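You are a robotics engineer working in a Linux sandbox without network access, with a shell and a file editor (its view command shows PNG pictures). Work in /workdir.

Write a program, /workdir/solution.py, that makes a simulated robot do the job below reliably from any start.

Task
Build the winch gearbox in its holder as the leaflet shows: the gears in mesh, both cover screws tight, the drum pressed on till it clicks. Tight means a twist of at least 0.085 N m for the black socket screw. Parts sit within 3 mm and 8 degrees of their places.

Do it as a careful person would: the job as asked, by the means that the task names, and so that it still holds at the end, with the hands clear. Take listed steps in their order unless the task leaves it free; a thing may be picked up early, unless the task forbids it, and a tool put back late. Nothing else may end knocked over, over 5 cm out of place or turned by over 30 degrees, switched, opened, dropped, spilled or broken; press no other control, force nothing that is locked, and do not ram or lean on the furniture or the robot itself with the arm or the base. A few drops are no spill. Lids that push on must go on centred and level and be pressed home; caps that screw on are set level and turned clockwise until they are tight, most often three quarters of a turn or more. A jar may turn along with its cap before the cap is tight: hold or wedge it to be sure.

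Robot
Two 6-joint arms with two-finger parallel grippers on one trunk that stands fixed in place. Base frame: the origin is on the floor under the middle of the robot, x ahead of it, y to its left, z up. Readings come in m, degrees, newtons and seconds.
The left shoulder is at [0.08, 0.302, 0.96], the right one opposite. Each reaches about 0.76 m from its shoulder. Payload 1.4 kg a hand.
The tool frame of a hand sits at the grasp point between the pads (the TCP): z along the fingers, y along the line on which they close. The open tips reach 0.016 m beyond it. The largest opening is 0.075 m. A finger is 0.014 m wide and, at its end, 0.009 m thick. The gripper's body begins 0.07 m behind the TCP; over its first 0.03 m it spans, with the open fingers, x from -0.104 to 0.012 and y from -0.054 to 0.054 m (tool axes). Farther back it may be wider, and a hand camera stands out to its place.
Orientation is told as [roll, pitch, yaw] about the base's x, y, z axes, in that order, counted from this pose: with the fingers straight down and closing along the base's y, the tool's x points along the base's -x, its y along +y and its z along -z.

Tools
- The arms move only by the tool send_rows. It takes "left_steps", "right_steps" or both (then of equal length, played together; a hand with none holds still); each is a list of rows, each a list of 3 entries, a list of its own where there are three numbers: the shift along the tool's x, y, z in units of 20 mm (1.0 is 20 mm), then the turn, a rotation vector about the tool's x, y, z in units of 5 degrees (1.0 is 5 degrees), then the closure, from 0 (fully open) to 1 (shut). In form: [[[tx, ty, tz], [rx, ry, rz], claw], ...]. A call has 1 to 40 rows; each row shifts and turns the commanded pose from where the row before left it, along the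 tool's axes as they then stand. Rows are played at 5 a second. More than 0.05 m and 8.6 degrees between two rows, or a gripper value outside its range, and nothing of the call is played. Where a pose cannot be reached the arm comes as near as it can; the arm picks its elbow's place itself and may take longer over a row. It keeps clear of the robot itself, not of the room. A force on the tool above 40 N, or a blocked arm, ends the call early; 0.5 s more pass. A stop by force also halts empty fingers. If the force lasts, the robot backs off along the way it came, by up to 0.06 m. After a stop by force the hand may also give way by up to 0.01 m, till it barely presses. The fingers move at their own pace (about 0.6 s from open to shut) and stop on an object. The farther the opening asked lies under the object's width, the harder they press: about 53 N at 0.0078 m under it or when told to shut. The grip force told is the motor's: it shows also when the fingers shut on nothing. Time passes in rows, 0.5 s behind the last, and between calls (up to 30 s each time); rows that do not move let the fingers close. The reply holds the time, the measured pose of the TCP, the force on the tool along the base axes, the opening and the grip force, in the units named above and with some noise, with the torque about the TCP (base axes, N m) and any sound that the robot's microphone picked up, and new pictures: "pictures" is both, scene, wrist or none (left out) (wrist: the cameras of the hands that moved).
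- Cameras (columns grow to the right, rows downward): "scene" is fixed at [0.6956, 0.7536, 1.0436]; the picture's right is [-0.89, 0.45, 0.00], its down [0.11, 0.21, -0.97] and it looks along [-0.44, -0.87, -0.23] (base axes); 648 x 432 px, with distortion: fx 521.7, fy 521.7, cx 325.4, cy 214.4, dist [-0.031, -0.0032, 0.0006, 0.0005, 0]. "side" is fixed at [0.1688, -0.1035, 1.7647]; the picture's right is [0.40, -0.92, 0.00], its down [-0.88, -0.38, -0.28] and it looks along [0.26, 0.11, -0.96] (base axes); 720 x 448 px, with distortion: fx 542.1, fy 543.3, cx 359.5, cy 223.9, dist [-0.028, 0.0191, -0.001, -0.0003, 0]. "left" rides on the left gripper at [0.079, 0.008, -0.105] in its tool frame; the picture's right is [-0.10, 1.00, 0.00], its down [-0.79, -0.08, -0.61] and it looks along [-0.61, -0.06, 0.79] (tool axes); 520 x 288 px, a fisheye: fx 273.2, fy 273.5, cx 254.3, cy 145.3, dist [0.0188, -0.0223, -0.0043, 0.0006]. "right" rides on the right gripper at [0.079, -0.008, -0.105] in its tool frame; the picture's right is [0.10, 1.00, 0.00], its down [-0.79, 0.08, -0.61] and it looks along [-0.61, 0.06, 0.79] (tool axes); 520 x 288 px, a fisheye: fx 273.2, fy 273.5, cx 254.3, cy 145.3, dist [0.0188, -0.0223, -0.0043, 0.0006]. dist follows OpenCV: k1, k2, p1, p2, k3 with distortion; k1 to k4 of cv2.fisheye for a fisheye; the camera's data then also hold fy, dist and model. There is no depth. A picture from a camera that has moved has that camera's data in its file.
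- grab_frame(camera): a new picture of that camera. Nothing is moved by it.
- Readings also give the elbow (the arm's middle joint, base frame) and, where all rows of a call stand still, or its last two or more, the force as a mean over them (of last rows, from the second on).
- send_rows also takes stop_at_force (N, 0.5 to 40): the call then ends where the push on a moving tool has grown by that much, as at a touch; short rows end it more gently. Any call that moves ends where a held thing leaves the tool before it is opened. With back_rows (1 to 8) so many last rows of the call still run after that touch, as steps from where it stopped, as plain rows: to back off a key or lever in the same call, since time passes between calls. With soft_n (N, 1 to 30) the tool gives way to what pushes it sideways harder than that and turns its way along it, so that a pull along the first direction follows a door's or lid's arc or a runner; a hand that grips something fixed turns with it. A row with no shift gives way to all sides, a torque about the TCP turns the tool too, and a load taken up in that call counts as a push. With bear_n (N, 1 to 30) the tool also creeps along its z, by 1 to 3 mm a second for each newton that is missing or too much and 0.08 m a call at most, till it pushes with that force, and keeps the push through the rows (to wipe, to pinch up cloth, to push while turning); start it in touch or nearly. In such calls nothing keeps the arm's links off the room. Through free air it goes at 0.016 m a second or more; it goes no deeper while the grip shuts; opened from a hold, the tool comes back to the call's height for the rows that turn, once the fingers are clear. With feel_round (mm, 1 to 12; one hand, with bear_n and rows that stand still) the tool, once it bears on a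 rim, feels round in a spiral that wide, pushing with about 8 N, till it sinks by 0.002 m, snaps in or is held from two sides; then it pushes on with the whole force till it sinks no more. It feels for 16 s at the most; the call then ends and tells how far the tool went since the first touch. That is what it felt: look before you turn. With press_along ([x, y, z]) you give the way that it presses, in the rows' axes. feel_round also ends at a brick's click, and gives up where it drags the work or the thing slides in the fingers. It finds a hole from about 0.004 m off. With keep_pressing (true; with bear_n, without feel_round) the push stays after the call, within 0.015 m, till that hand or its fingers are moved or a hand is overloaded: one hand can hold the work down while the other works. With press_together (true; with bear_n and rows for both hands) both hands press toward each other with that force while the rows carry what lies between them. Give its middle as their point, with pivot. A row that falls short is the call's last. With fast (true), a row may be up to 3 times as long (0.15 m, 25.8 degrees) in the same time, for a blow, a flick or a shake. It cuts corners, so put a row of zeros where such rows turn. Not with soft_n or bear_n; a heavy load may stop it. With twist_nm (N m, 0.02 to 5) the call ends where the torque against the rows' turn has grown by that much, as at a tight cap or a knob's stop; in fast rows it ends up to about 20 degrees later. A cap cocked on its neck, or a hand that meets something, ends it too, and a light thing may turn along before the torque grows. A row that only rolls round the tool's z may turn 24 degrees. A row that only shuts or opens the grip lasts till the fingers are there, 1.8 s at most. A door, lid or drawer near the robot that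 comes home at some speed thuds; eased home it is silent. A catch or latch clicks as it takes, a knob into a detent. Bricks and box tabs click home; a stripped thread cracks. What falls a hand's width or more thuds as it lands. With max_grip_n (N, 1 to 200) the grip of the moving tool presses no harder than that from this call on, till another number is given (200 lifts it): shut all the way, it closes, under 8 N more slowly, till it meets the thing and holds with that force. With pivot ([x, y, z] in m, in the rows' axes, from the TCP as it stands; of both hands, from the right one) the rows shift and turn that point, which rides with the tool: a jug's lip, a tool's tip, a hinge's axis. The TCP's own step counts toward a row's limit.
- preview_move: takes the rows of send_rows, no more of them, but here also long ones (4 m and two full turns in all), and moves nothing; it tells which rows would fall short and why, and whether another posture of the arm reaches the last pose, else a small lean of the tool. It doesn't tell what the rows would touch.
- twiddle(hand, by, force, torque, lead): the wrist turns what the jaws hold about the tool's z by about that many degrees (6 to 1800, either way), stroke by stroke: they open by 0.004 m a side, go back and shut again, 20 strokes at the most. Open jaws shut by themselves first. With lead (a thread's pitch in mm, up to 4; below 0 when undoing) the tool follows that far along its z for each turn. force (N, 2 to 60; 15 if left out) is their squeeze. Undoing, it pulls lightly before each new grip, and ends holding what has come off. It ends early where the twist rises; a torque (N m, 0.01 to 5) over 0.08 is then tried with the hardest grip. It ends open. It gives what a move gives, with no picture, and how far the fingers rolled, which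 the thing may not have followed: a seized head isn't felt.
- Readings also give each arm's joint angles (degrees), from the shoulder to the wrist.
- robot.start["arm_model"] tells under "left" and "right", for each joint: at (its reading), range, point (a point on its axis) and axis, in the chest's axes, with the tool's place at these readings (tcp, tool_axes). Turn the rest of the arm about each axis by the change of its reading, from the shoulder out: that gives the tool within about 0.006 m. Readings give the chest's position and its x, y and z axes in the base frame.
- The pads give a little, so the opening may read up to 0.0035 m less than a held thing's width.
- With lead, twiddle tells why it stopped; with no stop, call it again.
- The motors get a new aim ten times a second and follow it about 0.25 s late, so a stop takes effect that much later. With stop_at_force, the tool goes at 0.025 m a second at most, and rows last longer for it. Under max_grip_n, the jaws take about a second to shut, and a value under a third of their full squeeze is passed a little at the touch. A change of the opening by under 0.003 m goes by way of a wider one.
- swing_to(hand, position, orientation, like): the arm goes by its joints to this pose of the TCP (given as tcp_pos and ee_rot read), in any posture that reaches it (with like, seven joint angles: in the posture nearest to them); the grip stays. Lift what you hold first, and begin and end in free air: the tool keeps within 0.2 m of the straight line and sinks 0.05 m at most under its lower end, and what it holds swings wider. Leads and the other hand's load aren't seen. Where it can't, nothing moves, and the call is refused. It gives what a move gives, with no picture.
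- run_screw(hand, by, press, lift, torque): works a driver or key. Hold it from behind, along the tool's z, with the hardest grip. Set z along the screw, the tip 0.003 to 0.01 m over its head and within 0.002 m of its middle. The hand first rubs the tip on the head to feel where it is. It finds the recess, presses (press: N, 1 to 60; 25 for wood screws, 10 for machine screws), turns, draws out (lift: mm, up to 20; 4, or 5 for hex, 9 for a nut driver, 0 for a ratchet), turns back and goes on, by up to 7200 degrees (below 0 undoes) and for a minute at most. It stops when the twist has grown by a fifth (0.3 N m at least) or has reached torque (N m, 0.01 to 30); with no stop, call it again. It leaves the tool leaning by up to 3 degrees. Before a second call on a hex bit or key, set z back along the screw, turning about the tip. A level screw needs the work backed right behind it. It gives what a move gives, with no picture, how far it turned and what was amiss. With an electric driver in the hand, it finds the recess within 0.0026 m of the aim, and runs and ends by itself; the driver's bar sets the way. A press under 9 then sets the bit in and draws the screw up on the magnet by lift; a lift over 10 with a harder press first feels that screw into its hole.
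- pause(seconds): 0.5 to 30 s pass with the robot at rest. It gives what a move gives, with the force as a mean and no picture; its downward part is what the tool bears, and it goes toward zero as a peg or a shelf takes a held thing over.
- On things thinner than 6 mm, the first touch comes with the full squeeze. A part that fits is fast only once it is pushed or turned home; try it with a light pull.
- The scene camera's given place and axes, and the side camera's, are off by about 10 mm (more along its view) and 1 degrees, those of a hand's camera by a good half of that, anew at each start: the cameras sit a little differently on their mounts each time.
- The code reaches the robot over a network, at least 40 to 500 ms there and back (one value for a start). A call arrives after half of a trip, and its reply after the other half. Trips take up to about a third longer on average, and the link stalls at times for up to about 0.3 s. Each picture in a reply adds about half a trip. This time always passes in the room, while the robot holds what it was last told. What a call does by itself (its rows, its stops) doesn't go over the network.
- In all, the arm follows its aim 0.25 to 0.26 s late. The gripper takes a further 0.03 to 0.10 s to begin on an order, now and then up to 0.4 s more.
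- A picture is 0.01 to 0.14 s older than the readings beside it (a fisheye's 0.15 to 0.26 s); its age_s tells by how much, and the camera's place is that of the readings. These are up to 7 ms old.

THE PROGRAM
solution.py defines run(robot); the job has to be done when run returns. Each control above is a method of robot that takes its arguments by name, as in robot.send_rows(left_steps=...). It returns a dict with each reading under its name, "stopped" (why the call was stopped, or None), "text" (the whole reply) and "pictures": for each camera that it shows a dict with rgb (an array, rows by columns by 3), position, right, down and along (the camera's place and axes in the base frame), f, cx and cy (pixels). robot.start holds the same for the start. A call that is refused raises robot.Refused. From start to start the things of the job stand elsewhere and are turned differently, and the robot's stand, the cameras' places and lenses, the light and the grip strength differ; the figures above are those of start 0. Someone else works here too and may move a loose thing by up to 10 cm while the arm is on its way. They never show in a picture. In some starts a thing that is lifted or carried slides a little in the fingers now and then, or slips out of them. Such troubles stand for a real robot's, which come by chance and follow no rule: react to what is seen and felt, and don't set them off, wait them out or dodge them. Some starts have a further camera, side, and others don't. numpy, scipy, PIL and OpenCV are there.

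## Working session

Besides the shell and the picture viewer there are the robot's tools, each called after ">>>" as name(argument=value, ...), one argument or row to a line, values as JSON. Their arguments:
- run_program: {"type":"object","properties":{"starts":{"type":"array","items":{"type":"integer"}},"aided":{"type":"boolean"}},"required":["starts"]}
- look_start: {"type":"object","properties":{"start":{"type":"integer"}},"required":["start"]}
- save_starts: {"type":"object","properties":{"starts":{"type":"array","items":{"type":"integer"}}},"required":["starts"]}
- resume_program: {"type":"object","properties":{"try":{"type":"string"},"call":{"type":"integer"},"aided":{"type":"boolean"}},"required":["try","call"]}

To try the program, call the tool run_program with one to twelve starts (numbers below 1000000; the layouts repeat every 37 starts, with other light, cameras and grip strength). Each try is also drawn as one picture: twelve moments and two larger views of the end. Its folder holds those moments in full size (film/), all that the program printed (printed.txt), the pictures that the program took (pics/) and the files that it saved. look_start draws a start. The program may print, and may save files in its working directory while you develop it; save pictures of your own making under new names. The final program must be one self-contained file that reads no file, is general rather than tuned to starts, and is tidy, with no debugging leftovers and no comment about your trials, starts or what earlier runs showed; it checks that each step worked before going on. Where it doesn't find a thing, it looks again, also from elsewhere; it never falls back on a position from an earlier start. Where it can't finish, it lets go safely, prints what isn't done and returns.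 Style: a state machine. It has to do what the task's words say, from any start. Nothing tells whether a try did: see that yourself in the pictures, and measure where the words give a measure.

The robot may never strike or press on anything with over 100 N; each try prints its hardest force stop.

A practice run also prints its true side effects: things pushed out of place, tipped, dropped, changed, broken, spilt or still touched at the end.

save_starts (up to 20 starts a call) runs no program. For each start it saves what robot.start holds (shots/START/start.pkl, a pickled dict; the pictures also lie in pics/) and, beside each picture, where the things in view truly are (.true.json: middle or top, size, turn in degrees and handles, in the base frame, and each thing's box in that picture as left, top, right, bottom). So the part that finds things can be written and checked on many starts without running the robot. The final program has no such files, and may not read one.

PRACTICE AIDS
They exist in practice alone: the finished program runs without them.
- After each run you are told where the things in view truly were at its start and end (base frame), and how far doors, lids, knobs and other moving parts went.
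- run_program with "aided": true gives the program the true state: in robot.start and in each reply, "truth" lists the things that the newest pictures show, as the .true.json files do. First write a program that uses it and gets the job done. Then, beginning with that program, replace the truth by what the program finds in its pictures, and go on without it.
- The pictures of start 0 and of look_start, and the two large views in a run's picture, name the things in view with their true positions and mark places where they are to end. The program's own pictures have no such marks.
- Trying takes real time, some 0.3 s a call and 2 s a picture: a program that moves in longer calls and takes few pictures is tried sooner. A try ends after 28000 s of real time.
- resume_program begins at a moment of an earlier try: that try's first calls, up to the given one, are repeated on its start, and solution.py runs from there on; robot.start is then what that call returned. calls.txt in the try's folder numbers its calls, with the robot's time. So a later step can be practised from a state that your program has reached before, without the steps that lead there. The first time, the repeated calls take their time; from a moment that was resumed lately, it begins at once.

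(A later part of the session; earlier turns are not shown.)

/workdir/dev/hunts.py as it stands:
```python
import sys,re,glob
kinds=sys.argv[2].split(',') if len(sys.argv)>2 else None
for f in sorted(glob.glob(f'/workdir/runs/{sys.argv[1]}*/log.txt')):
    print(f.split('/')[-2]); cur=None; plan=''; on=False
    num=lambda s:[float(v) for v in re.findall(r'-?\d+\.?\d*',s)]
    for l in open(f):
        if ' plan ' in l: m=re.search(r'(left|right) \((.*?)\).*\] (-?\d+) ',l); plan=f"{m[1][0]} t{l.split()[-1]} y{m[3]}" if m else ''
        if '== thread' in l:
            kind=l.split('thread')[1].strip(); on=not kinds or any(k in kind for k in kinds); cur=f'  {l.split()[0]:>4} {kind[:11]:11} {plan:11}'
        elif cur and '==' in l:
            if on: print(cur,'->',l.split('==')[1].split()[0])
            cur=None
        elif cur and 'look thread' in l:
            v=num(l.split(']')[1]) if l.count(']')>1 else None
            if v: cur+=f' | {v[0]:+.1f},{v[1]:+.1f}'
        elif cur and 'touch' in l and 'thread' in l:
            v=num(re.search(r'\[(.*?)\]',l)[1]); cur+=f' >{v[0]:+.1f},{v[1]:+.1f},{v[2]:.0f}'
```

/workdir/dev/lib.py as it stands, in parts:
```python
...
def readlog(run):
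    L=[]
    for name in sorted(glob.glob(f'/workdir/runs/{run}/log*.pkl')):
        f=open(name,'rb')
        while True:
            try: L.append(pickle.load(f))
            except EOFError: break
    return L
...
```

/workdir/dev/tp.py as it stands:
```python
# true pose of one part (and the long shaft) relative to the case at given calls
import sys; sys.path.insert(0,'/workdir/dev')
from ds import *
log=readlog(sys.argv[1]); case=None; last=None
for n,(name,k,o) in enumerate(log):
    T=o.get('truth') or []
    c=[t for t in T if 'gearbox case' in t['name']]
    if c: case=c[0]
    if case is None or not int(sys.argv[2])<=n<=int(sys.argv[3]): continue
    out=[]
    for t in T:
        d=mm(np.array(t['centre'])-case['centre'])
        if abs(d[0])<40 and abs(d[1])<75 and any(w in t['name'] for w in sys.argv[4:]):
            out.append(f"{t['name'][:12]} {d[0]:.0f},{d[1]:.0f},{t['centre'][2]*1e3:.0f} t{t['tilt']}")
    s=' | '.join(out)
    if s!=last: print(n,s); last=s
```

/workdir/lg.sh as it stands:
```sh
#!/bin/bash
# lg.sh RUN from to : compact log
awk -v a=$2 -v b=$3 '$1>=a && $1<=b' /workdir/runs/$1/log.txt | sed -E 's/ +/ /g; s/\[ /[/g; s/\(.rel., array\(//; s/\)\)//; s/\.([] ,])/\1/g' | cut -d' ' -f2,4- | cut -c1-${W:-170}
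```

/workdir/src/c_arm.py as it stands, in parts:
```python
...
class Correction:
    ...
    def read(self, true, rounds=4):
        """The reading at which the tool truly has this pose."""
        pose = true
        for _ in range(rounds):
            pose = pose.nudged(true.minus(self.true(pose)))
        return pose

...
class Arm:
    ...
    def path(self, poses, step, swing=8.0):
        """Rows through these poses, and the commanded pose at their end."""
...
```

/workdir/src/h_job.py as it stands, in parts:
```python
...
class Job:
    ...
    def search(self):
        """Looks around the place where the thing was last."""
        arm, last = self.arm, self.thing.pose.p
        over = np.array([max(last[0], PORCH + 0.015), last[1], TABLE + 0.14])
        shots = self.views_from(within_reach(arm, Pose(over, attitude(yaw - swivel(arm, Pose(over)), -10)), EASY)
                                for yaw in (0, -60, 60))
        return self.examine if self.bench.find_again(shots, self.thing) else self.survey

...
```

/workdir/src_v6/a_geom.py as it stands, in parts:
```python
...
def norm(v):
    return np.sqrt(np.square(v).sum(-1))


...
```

```bash
cd /workdir && python3 dev/hunts.py 038 | grep -v "> *seat$" | cut -c1-330 | head -40; python3 dev/tp.py 038_start38 44 330 bush | cut -c1-100 | awk 'NR%1==0' | head -90
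```

```text
038_start15
   403 drum        r t4 y36    | -0.5,-0.6 | -0.3,+0.1 -> press
038_start25
   508 drum        l t8 y-24   | -0.2,-0.1 | +1.2,+0.2 -> press
038_start27
038_start38
   105 bush        r t20 y84   | +0.3,-0.3 >+1.2,+2.7,14 | -1.9,+0.9 | -1.0,+0.1 >-0.5,+0.4,17 | -0.9,+0.2 >-1.0,-0.3,17 | -0.2,+1.1 >-0.7,-1.1,17 | +0.2,+0.9 >+0.2,+1.9,21 >+0.2,+1.9,17 | -0.1,-0.3 >+0.5,+1.6,17 | +1.6,+1.0 | +0.7,-0.5 >+1.8,+2.2,17 | -0.8,-2.2 >-0.2,-1.4,21 >-0.1,-0.1,20 | +0.6,-2.4 >+0.9,-0.6,21 >+0.8,-0.5,20
038_start54
038_start58
   212 pinion      l t15 y-84  | +1.0,+0.9 | +1.1,-0.2 | -0.4,+0.1 | +1.8,-2.3 | +0.1,-1.9 | +1.1,+0.0 | +2.9,-1.4 | +2.3,-0.9 | +3.5,-5.4 | +4.2,-3.9 | +3.3,-0.8 | +5.0,-2.9 | +4.7,-4.3 | +4.3,-3.7 | +4.0,-3.6 | +3.2,-3.0 | +3.5,-2.2 | +4.1,+0.1 | +5.4,-1.3 | +3.9,-1.5 -> recover
   502 drum        r t4 y36    | +1.1,+0.7 -> press
038_start65
038_start72
44 bronze bush -2,39,775 t1
46 bronze bush 0,38,766 t0
48 bronze bush 1,38,762 t0
49 bronze bush 1,38,761 t0
50 bronze bush 1,39,761 t1
51 bronze bush 0,38,767 t0
53 bronze bush 0,37,762 t0
54 bronze bush 1,38,761 t1
55 bronze bush 2,39,761 t1
56 bronze bush 0,36,769 t0
58 bronze bush 0,37,763 t0
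59 bronze bush 0,37,758 t1
60 bronze bush 0,37,756 t1
61 bronze bush 0,37,755 t0
85 bronze bush 3,-23,778 t1 | bronze bush 0,37,755 t0
87 bronze bush 2,-24,766 t0 | bronze bush 0,37,755 t0
88 bronze bush 2,-23,766 t0 | bronze bush 0,37,755 t0
91 bronze bush 2,-23,762 t0 | bronze bush 0,37,755 t0
92 bronze bush 1,-23,755 t0 | bronze bush 0,38,755 t0
93 bronze bush 1,-22,755 t0 | bronze bush 0,38,755 t0
104 bronze bush 1,-22,755 t0 | bronze bush 0,38,755 t0 | bronze bush 2,8,774 t4
105 bronze bush 1,-22,755 t0 | bronze bush 0,38,755 t0 | bronze bush 2,8,773 t4
106 bronze bush 1,-22,755 t0 | bronze bush 0,38,755 t0 | bronze bush 1,8,763 t4
108 bronze bush 1,-22,755 t0 | bronze bush 0,38,755 t0 | bronze bush 1,9,759 t25
109 bronze bush 1,-22,755 t0 | bronze bush 0,38,755 t0 | bronze bush 1,8,757 t13
110 bronze bush 1,-22,755 t0 | bronze bush 0,38,755 t0 | bronze bush 1,9,757 t13
111 bronze bush 1,-22,755 t0 | bronze bush 0,37,755 t0 | bronze bush 1,8,757 t12
112 bronze bush 1,-22,755 t0 | bronze bush 1,37,755 t0 | bronze bush -2,8,764 t12
114 bronze bush 1,-22,755 t0 | bronze bush 1,37,755 t0 | bronze bush -1,7,765 t13
116 bronze bush 1,-22,755 t0 | bronze bush 1,37,755 t0 | bronze bush 0,8,761 t13
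117 bronze bush 1,-22,755 t0 | bronze bush 0,37,755 t0 | bronze bush 0,8,757 t13
118 bronze bush 1,-22,755 t0 | bronze bush 0,37,755 t0 | bronze bush 1,8,757 t12
121 bronze bush 0,-22,755 t0 | bronze bush 0,38,755 t0 | bronze bush 0,7,767 t12
122 bronze bush 0,-22,755 t0 | bronze bush 0,38,755 t0 | bronze bush -1,7,767 t12
123 bronze bush 0,-22,755 t0 | bronze bush 0,38,755 t0 | bronze bush -1,7,762 t12
124 bronze bush 0,-23,755 t0 | bronze bush 0,37,755 t0 | bronze bush 0,8,758 t14
125 bronze bush 0,-23,755 t0 | bronze bush 0,37,755 t0 | bronze bush 0,8,757 t14
128 bronze bush 0,-22,755 t0 | bronze bush 0,38,755 t0 | bronze bush 0,8,766 t14
130 bronze bush 0,-22,755 t0 | bronze bush 0,38,755 t0 | bronze bush -1,6,762 t14
131 bronze bush 0,-22,755 t0 | bronze bush 0,38,755 t0 | bronze bush 0,9,758 t14
132 bronze bush 0,-23,755 t0 | bronze bush 0,37,755 t0 | bronze bush 0,8,757 t14
134 bronze bush 0,-23,756 t0 | bronze bush 0,37,755 t0 | bronze bush 0,8,758 t14
135 bronze bush 0,-22,759 t9 | bronze bush 1,38,759 t9 | bronze bush 1,8,766 t14
136 bronze bush 1,-22,759 t9 | bronze bush 1,38,759 t9 | bronze bush 1,8,766 t14
138 bronze bush 1,-23,759 t9 | bronze bush 1,37,759 t9 | bronze bush 1,8,762 t15
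140 bronze bush 1,-22,759 t9 | bronze bush 1,37,759 t9 | bronze bush 1,8,762 t15
141 bronze bush 1,-23,759 t9 | bronze bush 1,37,759 t9 | bronze bush 2,6,767 t15
143 bronze bush 0,-23,759 t9 | bronze bush 0,37,759 t9 | bronze bush 1,8,762 t18
144 bronze bush 0,-23,759 t9 | bronze bush 0,37,759 t9 | bronze bush 1,9,762 t18
145 bronze bush 0,-23,759 t9 | bronze bush 0,37,759 t9 | bronze bush 1,9,762 t17
146 bronze bush 0,-22,759 t9 | bronze bush 1,37,759 t9 | bronze bush 2,7,767 t17
148 bronze bush 0,-22,759 t9 | bronze bush 1,37,759 t9 | bronze bush 1,5,767 t17
149 bronze bush 0,-22,759 t9 | bronze bush 1,37,759 t9 | bronze bush 1,6,766 t17
150 bronze bush 0,-22,759 t9 | bronze bush 1,37,759 t9 | bronze bush 1,9,762 t17
152 bronze bush 0,-22,759 t9 | bronze bush 1,38,759 t9 | bronze bush 1,9,762 t17
153 bronze bush 1,-23,759 t9 | bronze bush 1,37,759 t9 | bronze bush 1,4,767 t18
155 bronze bush 1,-23,759 t9 | bronze bush 1,37,759 t9 | bronze bush 1,5,766 t18
156 bronze bush 1,-23,759 t9 | bronze bush 1,37,759 t9 | bronze bush 0,6,766 t25
157 bronze bush 1,-23,759 t9 | bronze bush 1,37,759 t9 | bronze bush 2,9,763 t25
159 bronze bush 1,-23,759 t9 | bronze bush 1,37,759 t9 | bronze bush 2,3,770 t26
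161 bronze bush 1,-23,759 t9 | bronze bush 1,37,759 t9 | bronze bush 2,5,767 t26
162 bronze bush 1,-23,759 t9 | bronze bush 1,37,759 t9 | bronze bush 1,6,766 t26
163 bronze bush 1,-23,759 t9 | bronze bush 1,37,759 t9 | bronze bush 2,9,763 t25
165 bronze bush 1,-23,759 t9 | bronze bush 1,37,759 t9 | bronze bush 2,4,770 t26
167 bronze bush 1,-23,759 t9 | bronze bush 1,37,759 t9 | bronze bush 2,9,763 t25
168 bronze bush 1,-23,759 t9 | bronze bush 1,37,759 t9 | bronze bush 1,9,763 t25
169 bronze bush 1,-23,759 t9 | bronze bush 1,37,759 t9 | bronze bush 2,9,763 t25
172 bronze bush 1,-23,759 t9 | bronze bush 1,37,759 t9 | bronze bush 1,3,770 t26
174 bronze bush 1,-23,759 t9 | bronze bush 1,37,759 t9 | bronze bush 1,3,767 t26
175 bronze bush 1,-22,759 t9 | bronze bush 1,38,759 t9 | bronze bush 1,10,764 t25
176 bronze bush 1,-23,759 t9 | bronze bush 1,37,759 t9 | bronze bush 2,9,763 t25
177 bronze bush 1,-23,759 t9 | bronze bush 1,37,759 t9 | bronze bush 2,4,771 t26
179 bronze bush 1,-23,759 t9 | bronze bush 1,37,759 t9 | bronze bush 2,5,766 t26
180 bronze bush 1,-23,759 t9 | bronze bush 1,37,759 t9 | bronze bush 2,9,763 t25
182 bronze bush 1,-23,759 t9 | bronze bush 1,37,759 t9 | bronze bush 2,5,770 t26
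184 bronze bush 1,-23,759 t9 | bronze bush 1,37,759 t9 | bronze bush 2,8,765 t25
185 bronze bush 1,-23,759 t9 | bronze bush 1,37,759 t9 | bronze bush 2,9,763 t25
187 bronze bush 1,-22,759 t9 | bronze bush 1,38,759 t9 | bronze bush 2,6,769 t26
189 bronze bush 1,-23,759 t9 | bronze bush 1,37,759 t9 | bronze bush 2,7,766 t25
190 bronze bush 1,-23,759 t9 | bronze bush 1,37,759 t9 | bronze bush 2,9,763 t25
192 bronze bush 1,-22,759 t9 | bronze bush 1,38,759 t9 | bronze bush 1,10,763 t24
193 bronze bush 1,-23,759 t9 | bronze bush 1,37,759 t9 | bronze bush 2,9,763 t24
194 bronze bush 1,-23,759 t9 | bronze bush 1,37,759 t9 | bronze bush -1,8,769 t25
196 bronze bush 1,-23,759 t9 | bronze bush 1,37,759 t9 | bronze bush 0,5,770 t25
198 bronze bush 0,-23,759 t9 | bronze bush 0,37,759 t9 | bronze bush 1,9,763 t25
199 bronze bush 0,-23,759 t9 | bronze bush 1,37,759 t9 | bronze bush 1,9,763 t24
200 bronze bush 0,-23,759 t9 | bronze bush 1,37,759 t9 | bronze bush 1,9,763 t25
201 bronze bush 0,-23,759 t9 | bronze bush 1,37,759 t9 | bronze bush 1,9,763 t24
202 bronze bush 0,-23,759 t9 | bronze bush 0,37,759 t9 | bronze bush 1,9,763 t24
203 bronze bush 0,-22,759 t9 | bronze bush 0,38,759 t9 | bronze bush 0,7,769 t25
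```

```bash
cd /workdir && cat > dev/wig.py <<'E'
import sys,glob,re; sys.path.insert(0,'/workdir/dev')
from ds import *
for run in sorted(sum((glob.glob(f'/workdir/runs/{r}_start*') for r in sys.argv[1:]),[])):
    r=run.split('/')[-1]; Ls=open(run+'/log.txt').read().split('\n'); log=readlog(r); kind=''; out=''; skip=False
    def tilt(n):
        T=log[n][2].get('truth') or []; c=[t for t in T if 'gearbox case' in t['name']]
        if not c: return '?'
        b=[t for t in T if 'bush' in t['name'] and norm((np.array(t['centre'])-c[0]['centre'])[:2])<.06]
        return max([t['tilt'] for t in b] or [-1])
    for l in Ls:
        m=re.search(r'== thread (.*)',l)
        if m: kind=m.group(1); skip=False
        m=re.search(r'plan bush.* (left|right) .* tilt (-?\d+)',l)
        if m: tl=m.group(1)[0]+m.group(2)
        if kind!='bush' or skip: continue
        m=re.search(r"^ *(\d+) .*(thread sink touch|twist_in wiggle|twist_in sink touch) \d+ \('rel', array\(\[([^\]]*)\]\)\) F \[([^\]]*)\]",l)
        if m:
            n=int(m.group(1)); p=eval(m.group(3)); F=[float(v) for v in m.group(4).split()]; w={'thread sink touch':'T','twist_in wiggle':'W'}.get(m.group(2),'s')
            if w=='T' and not out.endswith('T '): 
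                if out: print(out)
                out=f'{r[1:3]}_{r[9:]} {n} {tl} '
            t=tilt(n); out+=f'{w}({p[0]:.1f},{p[1]:.1f}) {p[2]:.1f} F{F[2]:.0f}'+(f' t{t}' if t=='?' or t>2 else '')+' | '+'T '*(w=='T')
            if t!='?' and t>10: skip=True; out+='PIVOT'
    if out: print(out)
E
python3 dev/wig.py 034 035 036 037 038 | sed 's/| T /| /g' | cut -c1-150
```

```text
34_78 48 l0 T(-0.0,2.2) 14.5 F1 | W(1.4,2.8) 13.5 F7 | W(0.7,2.8) 13.1 F6 | 
34_78 53 l0 T(0.8,0.3) 15.0 F2 | W(1.6,1.3) 13.8 F5 | W(1.3,1.8) 13.6 F7 | 
34_78 58 l0 T(0.0,-1.6) 15.7 F2 | W(0.4,0.9) 13.5 F3 | W(-0.4,-0.4) 9.5 F2 | s(-0.6,-0.3) 8.3 F0 | 
34_78 81 l25 T(-0.1,1.0) 14.7 F1 | W(1.2,-0.3) 13.9 F5 | W(1.1,-0.4) 13.5 F6 | 
34_78 86 l25 T(-0.0,-0.1) 8.2 F1 | T(0.2,0.6) 14.7 F2 | W(1.2,0.3) 13.7 F6 | W(-0.0,0.6) 8.5 F1 | 
34_79 48 l0 T(1.1,0.4) 14.5 F1 | W(1.8,0.8) 13.8 F6 | W(1.7,0.6) 13.2 F10 | 
34_79 53 l0 T(0.3,1.5) 14.6 F2 | W(0.4,1.7) 13.7 F6 | W(0.2,1.8) 13.0 F11 | 
34_79 58 l0 T(0.5,-0.2) 14.5 F1 | W(-0.0,-0.6) 10.0 F1 | s(0.7,-0.5) 8.2 F2 | 
34_79 75 l-7 T(-0.7,-0.7) 14.5 F0 | W(-0.3,-0.7) 9.6 F0 | s(-0.9,-0.8) 9.1 F2 | 
34_79 92 l0 T(0.4,1.1) 8.6 F1 | 
34_83 48 l0 T(0.5,0.3) 14.9 F2 | W(1.1,0.7) 14.3 F1 | W(1.0,1.2) 13.6 F8 | 
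34_83 53 l0 T(0.6,0.1) 8.8 F1 | T(-0.6,-0.2) 15.9 F2 | W(0.1,3.4) 14.6 F12 | W(1.4,6.0) 13.9 F15 | 
34_83 74 r20 T(-1.6,1.5) 15.4 F2 | W(0.2,4.5) 13.9 F12 | W(1.3,7.5) 13.1 F16 | 
34_83 79 r20 T(-0.1,1.4) 14.9 F2 | W(0.9,4.0) 13.7 F11 | W(1.7,6.6) 12.8 F18 | 
34_83 84 r20 T(0.3,0.6) 14.8 F2 | W(1.2,3.3) 13.8 F12 | W(1.9,5.4) 13.4 F13 | 
34_83 89 r20 T(-0.2,0.0) 14.8 F2 | W(1.3,2.3) 13.6 F11 | W(1.8,5.8) 13.0 F18 | 
34_83 94 r20 T(0.2,-0.4) 14.9 F1 | W(1.6,1.8) 13.8 F11 | W(1.9,4.8) 13.0 F18 | 
34_83 99 r20 T(0.1,-0.6) 15.0 F2 | W(1.4,2.1) 13.4 F13 | W(1.9,5.0) 13.0 F18 | 
34_83 104 r20 T(0.8,-1.3) 14.8 F2 | W(1.6,1.6) 13.5 F12 | W(3.2,4.8) 13.0 F16 | 
34_83 109 r20 T(1.7,0.5) 14.5 F2 | W(2.7,3.4) 13.5 F10 | W(3.3,5.6) 12.9 F16 | 
34_83 114 r20 T(-0.5,-1.2) 14.6 F2 | W(0.9,1.2) 13.7 F11 | W(1.6,4.0) 12.9 F13 | 
34_83 119 r20 T(0.1,0.5) 14.7 F3 | W(0.5,4.0) 13.2 F16 | W(1.8,6.5) 13.0 F17 | 
34_83 124 r20 T(-1.3,0.9) 14.9 F3 | W(-0.2,4.1) 13.4 F11 | W(0.7,6.5) 12.6 F16 | 
34_83 129 r20 T(1.1,1.0) 14.7 F2 | W(2.4,3.6) 13.8 F10 | W(2.8,5.6) 13.0 F18 | 
34_83 134 r20 T(0.7,0.1) 14.5 F2 | W(2.5,2.2) 13.2 F12 | W(3.1,5.1) 12.7 F18 | 
34_83 139 r20 T(1.1,-1.3) 14.5 F2 | W(1.9,0.7) 13.5 F10 | W(2.7,3.2) 13.1 F14 | 
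34_83 144 r20 T(-0.0,1.9) 14.6 F4 | W(0.9,4.6) 13.2 F13 | W(1.7,7.2) 12.7 F17 | 
34_83 149 r20 T(-1.1,-1.4) 14.6 F4 | W(0.3,1.0) 13.4 F12 | W(0.8,3.5) 12.6 F19 | 
34_83 154 r20 T(-0.1,-2.5) 14.3 F1 | W(0.7,0.7) 13.1 F11 | W(2.1,2.7) 12.7 F16 | 
34_83 159 r20 T(-2.0,-0.5) 14.5 F2 | W(-0.3,1.9) 13.6 F8 | W(-0.3,4.9) 12.9 F16 | 
34_83 164 r20 T(-0.6,3.9) 14.6 F2 | W(-0.3,6.8) 13.2 F15 | W(0.8,9.0) 13.0 F13 | 
34_83 185 r0 T(-0.0,1.0) 14.5 F2 | W(-0.2,-0.3) 8.6 F0 | 
34_83 209 l0 T(0.1,1.8) 16.0 F0 | W(-0.7,2.9) 14.8 F3 | W(-0.1,4.1) 14.7 F8 | 
34_83 214 l0 T(-0.3,1.3) 15.8 F0 | W(-0.5,2.8) 15.0 F2 | W(-0.9,4.2) 14.5 F5 | 
34_83 219 l0 T(0.6,0.4) 20.2 F0 | T(-1.2,1.9) 15.8 F4 | W(-0.7,-1.3) 10.5 F0 | s(-0.4,-0.7) 8.5 F1 | 
34_85 48 l0 T(0.1,0.2) 15.2 F1 | W(-0.3,-0.2) 10.5 F1 | s(-0.5,-0.2) 8.6 F1 | 
34_85 65 l-7 T(-0.5,-0.4) 14.6 F2 | W(0.6,0.5) 8.8 F1 | 
34_85 81 l0 T(0.2,0.7) 14.7 F2 | W(0.6,1.5) 13.7 F7 | W(-0.4,1.6) 13.3 F8 | 
34_85 86 l0 T(0.3,-0.1) 14.8 F3 | W(-0.3,2.0) 13.7 F7 | W(-0.6,2.1) 13.4 F10 | 
34_85 91 l0 T(0.1,0.5) 8.2 F1 | 
35_76 48 l0 T(1.2,0.6) 15.1 F3 | W(1.1,0.8) 14.2 F8 | W(1.1,0.7) 13.9 F12 | 
35_76 53 l0 T(0.9,0.6) 8.8 F2 | T(-1.3,-0.6) 14.7 F0 | W(-2.7,-2.5) 13.9 F5 | W(-2.8,-2.3) 13.6 F8 | 
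35_76 74 l-14 T(-2.1,-3.2) 15.4 F0 | W(-2.9,-3.3) 14.4 F5 | W(-3.1,-3.2) 14.0 F7 | 
35_76 79 l-14 T(-0.4,-1.1) 15.5 F1 | W(-1.7,-1.6) 14.8 F6 | W(-2.0,-2.1) 14.1 F7 | 
35_76 84 l-14 T(-1.3,-0.7) 15.3 F-0 | W(-2.1,-0.9) 14.7 F4 | W(-2.7,-1.6) 13.8 F6 | 
35_76 89 l-14 T(-0.6,-0.2) 16.2 F2 | W(-1.6,-0.4) 14.5 F4 | W(-0.0,-0.1) 9.5 F0 | s(-0.5,-0.2) 9.7 F2 | 
35_76 111 l4 T(-0.1,-0.6) 14.2 F1 | W(0.6,-0.9) 9.1 F-1 | 
35_77 48 l0 T(0.0,1.3) 14.7 F2 | W(0.1,1.3) 13.6 F7 | W(0.2,1.6) 13.2 F9 | 
35_77 53 l0 T(-1.3,1.1) 15.9 F2 | W(-0.4,-0.9) 10.9 F-0 | s(-0.5,-0.0) 8.8 F2 | 
35_77 71 l0 T(-1.0,-0.2) 15.0 F2 | W(-0.3,-0.2) 9.1 F-0 | 
35_77 87 l25 T(1.2,0.7) 15.7 F1 t5 | W(1.0,-2.2) 14.7 F8 t4 | W(0.5,-2.9) 13.9 F12 t4 | 
35_77 92 l25 T(-0.7,-0.8) 14.3 F2 t6 | W(-0.8,-2.2) 9.3 F1 t5 | s(-0.7,-2.0) 9.0 F2 t5 | 
35_81 48 l0 T(0.8,1.1) 15.4 F2 | W(1.6,1.8) 14.0 F6 | W(0.8,1.7) 13.3 F12 t3 | 
35_81 53 l0 T(0.0,0.4) 8.7 F2 | T(-0.0,1.4) 14.6 F3 | W(-0.1,0.4) 13.5 F9 t4 | W(-0.9,-0.6) 8.9 F3 t8 | 
35_81 87 l20 T(-1.0,0.9) 14.7 F2 | W(-1.5,-0.7) 9.2 F0 | 
35_84 48 l0 T(1.5,1.3) 14.9 F1 | W(1.4,1.1) 14.1 F8 | W(1.4,1.8) 13.5 F12 | 
35_84 53 l0 T(0.1,0.6) 8.6 F2 | T(0.8,-0.0) 14.5 F2 | W(0.4,-0.2) 10.0 F-1 | s(0.1,-0.4) 8.2 F2 | 
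35_84 89 l15 T(-0.2,0.1) 8.5 F2 | 
36_16 48 l0 T(0.3,0.6) 14.9 F2 | W(0.3,-0.2) 10.0 F0 | s(0.3,0.1) 8.5 F2 | 
36_16 66 r8 T(0.4,-1.2) 14.9 F1 | W(0.8,-0.0) 10.1 F-0 | s(0.4,-0.5) 8.9 F2 | 
36_16 86 l25 T(0.6,0.9) 8.7 F2 | 
36_23 48 l0 T(0.6,0.2) 14.8 F1 | W(0.7,1.7) 13.6 F7 | W(0.8,1.9) 13.2 F10 | 
36_23 53 l0 T(1.5,-0.1) 14.5 F2 | W(0.5,-0.0) 9.6 F0 | s(0.2,-0.4) 8.1 F3 | 
36_23 70 l8 T(-0.4,0.5) 14.7 F2 | W(-0.9,1.3) 13.8 F6 | W(-0.5,1.5) 13.5 F8 | 
36_23 75 l8 T(0.3,-0.3) 8.6 F2 | T(-0.1,1.3) 14.8 F1 | W(-1.1,1.2) 9.3 F-1 | s(-1.1,-0.1) 8.6 F0 | 
36_27 48 l0 T(0.9,0.3) 14.6 F1 | W(1.6,1.1) 13.8 F5 | W(0.6,1.7) 13.4 F8 | 
36_27 53 l0 T(0.4,-0.1) 15.3 F1 | W(-0.0,-0.4) 11.3 F1 | s(0.1,-0.1) 8.6 F1 | 
36_27 72 r8 T(-0.6,-0.6) 15.9 F2 | W(-0.4,-0.5) 14.1 F9 | W(0.2,0.6) 8.9 F2 | 
36_27 90 l8 T(0.7,0.7) 14.5 F2 | W(0.9,1.3) 13.6 F6 | W(0.8,0.5) 12.9 F7 | 
36_27 95 l8 T(0.2,0.1) 14.2 F2 | W(-0.3,0.1) 8.3 F0 | 
36_8 48 l0 T(0.9,1.4) 14.8 F2 | W(1.3,2.1) 13.9 F11 | W(0.8,2.6) 13.7 F14 | 
36_8 53 l0 T(0.4,0.4) 8.8 F3 | T(-1.8,-1.0) 15.1 F1 | W(-1.5,-2.3) 14.0 F16 | W(-1.5,-0.9) 9.1 F5 t6 | 
36_8 96 l8 T(1.2,0.4) 14.7 F2 | W(1.2,1.0) 13.8 F10 | W(0.5,1.0) 13.4 F15 | 
36_8 101 l8 T(0.3,-0.1) 14.6 F2 | W(-0.4,0.1) 13.6 F12 | W(-0.6,0.4) 8.5 F2 t3 | 
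37_15 48 l0 T(1.2,1.6) 14.6 F2 | W(1.0,1.9) 13.4 F6 | W(0.9,1.9) 12.9 F8 | 
37_15 53 l0 T(-0.2,0.4) 14.6 F1 | W(-0.5,1.7) 13.7 F8 | W(0.1,1.2) 12.6 F8 t5 | 
37_15 58 l0 T(0.2,0.8) 14.4 F1 t4 | W(0.3,-0.4) 9.3 F0 t4 | s(0.4,-0.6) 9.2 F2 t4 | 
37_15 75 l12 T(0.0,0.5) 14.8 F2 | W(0.5,0.3) 9.2 F-0 | 
37_27 48 l0 T(1.1,0.1) 16.0 F0 | W(1.9,0.7) 14.7 F6 | W(1.9,1.1) 14.1 F8 | 
37_27 55 l0 T(1.5,-0.2) 15.8 F1 | W(1.7,1.6) 14.8 F7 | W(1.7,2.4) 14.3 F7 | 
37_27 60 l0 T(0.1,1.1) 14.2 F1 | W(-0.7,-0.6) 9.4 F0 | s(-0.7,-0.3) 8.2 F2 | 
37_27 79 r8 T(0.1,-1.3) 8.3 F1 | T(0.4,0.2) 14.4 F3 | W(1.1,0.7) 13.4 F6 | W(1.0,-0.3) 13.6 F9 | 
37_27 100 l8 T(-0.6,0.8) 14.4 F2 | W(0.5,0.8) 13.2 F5 | W(0.9,1.1) 12.8 F8 | 
37_27 105 l8 T(1.3,-0.6) 14.9 F1 | W(0.5,-0.3) 9.8 F0 | s(0.4,-0.4) 8.6 F2 | 
37_8 48 l0 T(0.7,0.9) 14.9 F2 | W(0.9,0.8) 14.0 F11 | W(1.1,1.3) 13.7 F15 | 
37_8 53 l0 T(0.8,-0.8) 14.9 F2 | W(1.0,-0.7) 10.6 F0 | s(0.7,-0.8) 8.7 F3 | 
37_8 70 l25 T(0.2,0.3) 14.8 F3 | W(-0.7,-2.0) 13.8 F16 | W(-0.5,-0.6) 8.6 F3 t5 | 
37_8 89 l-8 T(-0.5,0.1) 12.2 F-1 | T(0.5,-0.2) 7.7 F6 | 
38_15 48 l0 T(0.9,1.7) 15.5 F0 | W(0.7,1.7) 13.9 F4 | W(0.9,1.8) 13.7 F11 | 
38_15 55 l0 T(0.5,0.3) 15.2 F1 | W(-0.2,-0.4) 11.3 F-0 | s(-0.1,-0.6) 8.8 F1 | 
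38_15 72 l12 T(-0.9,0.3) 14.3 F3 | W(-0.1,-0.0) 9.4 F1 | s(-0.2,0.8) 8.4 F1 | 
38_15 100 r8 T(1.3,-0.9) 15.0 F1 | W(0.5,-0.4) 9.6 F-0 | s(0.6,-0.6) 8.8 F2 | 
38_25 50 l0 T(-0.7,1.5) 14.6 F2 | W(0.3,0.3) 9.8 F2 | s(0.6,0.6) 8.4 F1 | 
38_25 67 l8 T(0.9,0.1) 14.9 F2 | W(0.0,-1.4) 13.6 F6 | W(-0.6,-0.0) 9.0 F0 t3 | 
38_25 84 l20 T(-0.5,-0.5) 14.3 F3 | W(0.0,-1.9) 8.8 F1 | 
38_27 48 l0 T(-0.0,0.6) 14.5 F0 | W(0.5,0.6) 10.0 F-0 | s(0.3,0.7) 8.9 F1 | 
38_27 83 r-8 T(0.3,-0.1) 15.2 F1 | W(-0.2,0.3) 9.6 F-1 | s(-0.6,0.3) 9.1 F2 | 
38_27 101 l8 T(0.3,1.9) 15.9 F2 | W(0.0,0.6) 9.0 F0 | 
38_38 48 l0 T(0.7,0.3) 14.7 F1 | W(1.3,1.1) 14.1 F8 | W(1.3,1.6) 13.3 F8 | 
38_38 53 l0 T(-0.2,0.1) 14.8 F1 | W(1.4,0.6) 14.0 F8 | W(1.5,1.4) 13.4 F8 | 
38_38 58 l0 T(0.1,-0.5) 16.0 F3 | W(0.2,-0.4) 11.2 F1 | s(0.1,-0.9) 9.1 F2 | 
38_38 91 r8 T(0.8,-0.7) 14.8 F2 | W(0.4,-0.7) 9.4 F1 | s(0.4,-0.3) 9.0 F4 | 
38_38 108 r20 T(1.2,2.7) 14.0 F3 t25 | PIVOT
38_38 411 r12 T(0.5,-0.1) 20.9 F2 t9 | T(0.9,-0.6) 20.7 F3 t9 | W(-0.3,-0.3) 18.2 F6 t9 | W(-0.1,-0.2) 13.4 F-0 | 
38_38 417 r12 T(-0.0,0.6) 15.0 F1 | W(-0.0,1.4) 13.9 F6 | W(0.1,1.0) 13.6 F9 | 
38_38 422 r12 T(-1.9,-2.1) 16.0 F2 | W(-0.9,-0.3) 14.2 F7 | W(-0.6,0.1) 13.3 F8 | 
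38_38 427 r12 T(-1.7,-0.7) 14.5 F1 | W(-1.7,-1.0) 13.6 F6 | W(-0.6,-1.1) 8.7 F1 | 
38_54 52 l8 T(0.2,0.4) 17.2 F-1 | W(0.2,-0.1) 12.5 F-1 | s(0.1,0.4) 9.3 F-1 | 
38_58 48 l0 T(0.2,1.6) 15.0 F2 | W(0.1,2.2) 14.0 F7 | W(0.2,2.6) 13.7 F9 | 
38_58 53 l0 T(0.9,0.1) 15.0 F2 | W(1.0,2.4) 14.2 F6 | W(0.5,2.3) 13.8 F8 | 
38_58 58 l0 T(0.4,0.2) 15.2 F2 | W(0.3,-0.0) 10.4 F1 | s(0.3,0.0) 9.0 F2 | 
38_58 77 l25 T(-0.3,-0.1) 8.7 F1 | T(1.3,0.1) 15.8 F2 | W(2.1,0.3) 14.9 F6 | W(1.2,0.3) 14.4 F10 | 
38_58 110 l8 T(-0.1,-0.1) 8.2 F1 | 
38_65 50 l0 T(1.3,0.6) 14.9 F2 | W(0.3,-0.4) 9.8 F1 | s(-0.0,-0.2) 8.6 F2 | 
38_65 69 l4 T(0.9,0.7) 16.1 F1 | W(-1.0,-0.8) 14.7 F13 | W(-1.7,-0.9) 14.5 F15 | 
38_65 76 l4 T(-1.4,-0.3) 16.1 F2 | W(-2.0,-1.1) 15.1 F13 | W(-1.8,-1.3) 14.5 F19 | 
38_65 81 l4 T(-0.7,-1.2) 16.4 F1 | W(-1.4,-0.9) 15.2 F14 | W(-2.1,-1.3) 14.8 F16 | 
38_65 86 l4 T(-1.8,-0.4) 9.9 F2 | 
38_72 50 l0 T(0.6,0.8) 15.6 F1 | W(0.3,2.0) 14.5 F14 | W(1.0,-1.2) 10.8 F10 t20 | PIVOT
```

```bash
cd /workdir && W=170 ./lg.sh 038_start38 95 136 | grep -v "^[0-9]* likeness"; cat /tmp/rp1.txt /tmp/rp2.txt
```

```text
95 rise shift 8 [380.6 -22.6 802 ] F [-2 -2 -0] w 24.40 
96 look inspect [-0.9 0.5 -0.7] 
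96 see_case [380.7 -0 740 ] d [0 -0 -0.1 0.1 0.2 0 ] share 0.72 
96 inspect [381.1 -22 748.2] d [0.2 0.1 -0 0.4 0.2 0.2] share 0.85 ([0.381, -0.022, 0.755], 0, -18.0)
96 == choose bush
96 plan bush [573.9 -119 740 ] right (24, 20, 0) 31.00 goal [380.8 8 748 ] 84 step 9.72 tilt 20
96 == approach bush
97 go_toward move 16 [571.6 -119.4 780.6] F [0 -1 2] w 31.20 
98 look approach [0.8 0.5 0.8] 
98 see_thing [574.5 -118.4 740 ] d [0 0 0 0.7 0.6 -0 ] share 0.63 ([0.574, -0.118, 0.747], 0, 43.0)
98 == grip bush
99 descend move 3 [572.2 -119.8 773.3] F [0 -1 1] w 31.20 
100 look grip [0.1 0.3 -0.2] 
100 see_thing [574.5 -118.4 740 ] d [0 0 0 -0 0 0] share 0.60 ([0.574, -0.118, 0.747], 0, 43.0)
101 descend move 3 [572 -118.9 765.7] F [0 -0 0] w 31.20 
102 close_on set_opening 2 [572 -119 765.3] F [1 -0 2] w 15.10 
103 look close_on [0.1 -0 -0.2] 
103 close_on [574.3 -117.8 740 ] d [0.1 -0.1 -0 0.1 0.2 0 ] share 0.60 ([0.574, -0.118, 0.747], 1, 42.0)
103 == carry bush
104 go_toward move 22 [1.1, 0.2, 29.2] F [1 0 1] w 15.10 
105 look carry [0.5 0.1 0.1] 
105 see_case [380.7 -0.2 740 ] d [0 -0 -0 -0.1 -0.1 0 ] share 0.66 
105 == thread bush
106 hover move 8 [0.5, -0.3, 19.3] F [0 1 1] w 15.10 
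107 look thread [-0.1 0.2 -0.3] [0.3 -0.3 19 ]
108 thread sink touch 12 [1.2, 2.7, 14 ] F [-1 0 3] w 15.00 STOP 
109 twist_in wiggle 8 [1.3, 1.1, 11.8] F [-4 -3 5] w 15.00 
110 twist_in sink touch 7 [1.5, 1.1, 12.3] F [-1 0 3] w 15.10 STOP 
111 twist_in sink touch 7 [1.1, 0.9, 12 ] F [-4 -1 2] w 15.10 STOP 
112 hover move 12 [-1.7, 1.4, 19.2] F [-2 -2 0] w 15.10 
113 look thread [-0.1 -0.5 0.1] [-1.9 0.9 19.3]
114 hover move 9 [-1 , 0.2, 20 ] F [1 0 1] w 15.10 
115 look thread [0.1 -0 0 ] [-1 0.1 20 ]
116 thread sink touch 13 [-0.5, 0.4, 16.9] F [0 -0 2] w 15.10 STOP 
117 twist_in wiggle 8 [1.3, 0.1, 12.8] F [1 1 1] w 15.10 
118 twist_in wiggle 8 [1.4, -0.1, 11.8] F [-3 -3 4] w 15.10 
119 twist_in sink touch 7 [1.3, 0.3, 12.5] F [4 3 3] w 15.10 STOP 
120 twist_in sink touch 8 [0.8, 0.8, 12.4] F [4 2 2] w 15.10 STOP 
121 hover move 12 [-0.4, -0.1, 22.1] F [-0 -1 1] w 15.10 
122 look thread [-0.4 0.4 -0.2] [-0.9 0.2 21.8]
123 thread sink touch 14 [-1 , -0.3, 17.2] F [2 1 1] w 15.10 STOP 
124 twist_in wiggle 8 [0.7, 0.7, 12.8] F [2 1 2] w 15.10 
125 twist_in wiggle 8 [0.6, 0.4, 12 ] F [-4 -3 2] w 15.10 
126 twist_in sink touch 7 [1.1, 0.4, 12.2] F [1 1 3] w 15.10 STOP 
127 twist_in sink touch 7 [1 , 0.3, 12 ] F [0 1 5] w 15.10 STOP 
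128 hover move 12 [-0.3, 1.3, 21 ] F [0 0 1] w 15.10 
129 look thread [0.1 -0.1 0.3] [-0.2 1.1 21.2]
130 thread sink touch 13 [-0.7, -1.1, 17.3] F [1 1 1] w 15.10 STOP 
131 twist_in wiggle 8 [0.4, 0.5, 13.7] F [-3 -2 1] w 15.10 
132 twist_in wiggle 8 [0.5, 0.7, 12.4] F [-2 0 2] w 15.10 
133 twist_in sink touch 7 [0.2, 1.2, 12.6] F [-2 -2 1] w 15.10 STOP 
134 twist_in sink touch 8 [0 , 1.4, 13 ] F [1 0 -1] w 15.10 STOP 
135 hover move 12 [0.6, 0.1, 21.1] F [-2 -2 0] w 15.10 
136 look thread [-0.4 0.7 -0.2] [0.2 0.9 20.9]
take_again: the bush does not go down to its seat
not done: fit the bush
not done: fit the bush
not done: fit the bush
not done: fit the short shaft
not done: fit the short shaft
not done: fit the long shaft
not done: fit the spacer
not done: fit the orange gear
not done: fit the pinion
not done: fit the blue gear
not done: fit the cover
not done: fit the screw
not done: fit the screw
not done: start the screw
not done: tighten the screw
not done: tighten the screw
not done: fit the drum
038_start72 19 250 251
carry: the fingers stand 0 mm apart on the bush
take_again: the fingers stand 5 mm apart on the bush
take_again: the fingers stand 5 mm apart on the bush
take_again: the fingers stand 11 mm apart on the bush
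take_again: the bush does not go down to its seat
not done: fit the bush
not done: fit the bush
not done: fit the short shaft
not done: fit the short shaft
not done: fit the long shaft
not done: fit the spacer
not done: fit the orange gear
not done: fit the pinion
not done: fit the blue gear
not done: fit the cover
not done: fit the screw
not done: fit the screw
not done: start the screw
not done: tighten the screw
not done: tighten the screw
not done: fit the drum
038_start54 10 100 101
approach: the bush is not where it was
thread: the bush does not go in
grip: the fingers stand 5 mm apart on the bush
grip: the fingers stand 0 mm apart on the bush
grip: the fingers stand 13 mm apart on the bush
grip: the fingers stand 0 mm apart on the bush
carry: the part has slipped out of the fingers
take_again: the fingers stand 28 mm apart on the cover
Traceback (most recent call last):
  File "sol", line 2580, in run
  File "sol", line 2647, in dev_main
  File "sol", line 1912, in run
  File "sol", line 2674, in _d
ValueError: broken

038_start38 190 655 656
approach: the bush is not where it was
examine: the screw is not where it was
carry: the part has slipped out of the fingers
not done: fit the screw
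not done: start the screw
not done: tighten the screw
not done: tighten the screw
not done: fit the drum
038_start27 181 586 587
approach: the short shaft is not where it was
approach: the cover is not where it was
run_down: the fingers stand 16 mm apart on the screw
run_down: the fingers stand 0 mm apart on the screw
run_down: the part has slipped out of the fingers
038_start25 143 520 521
```

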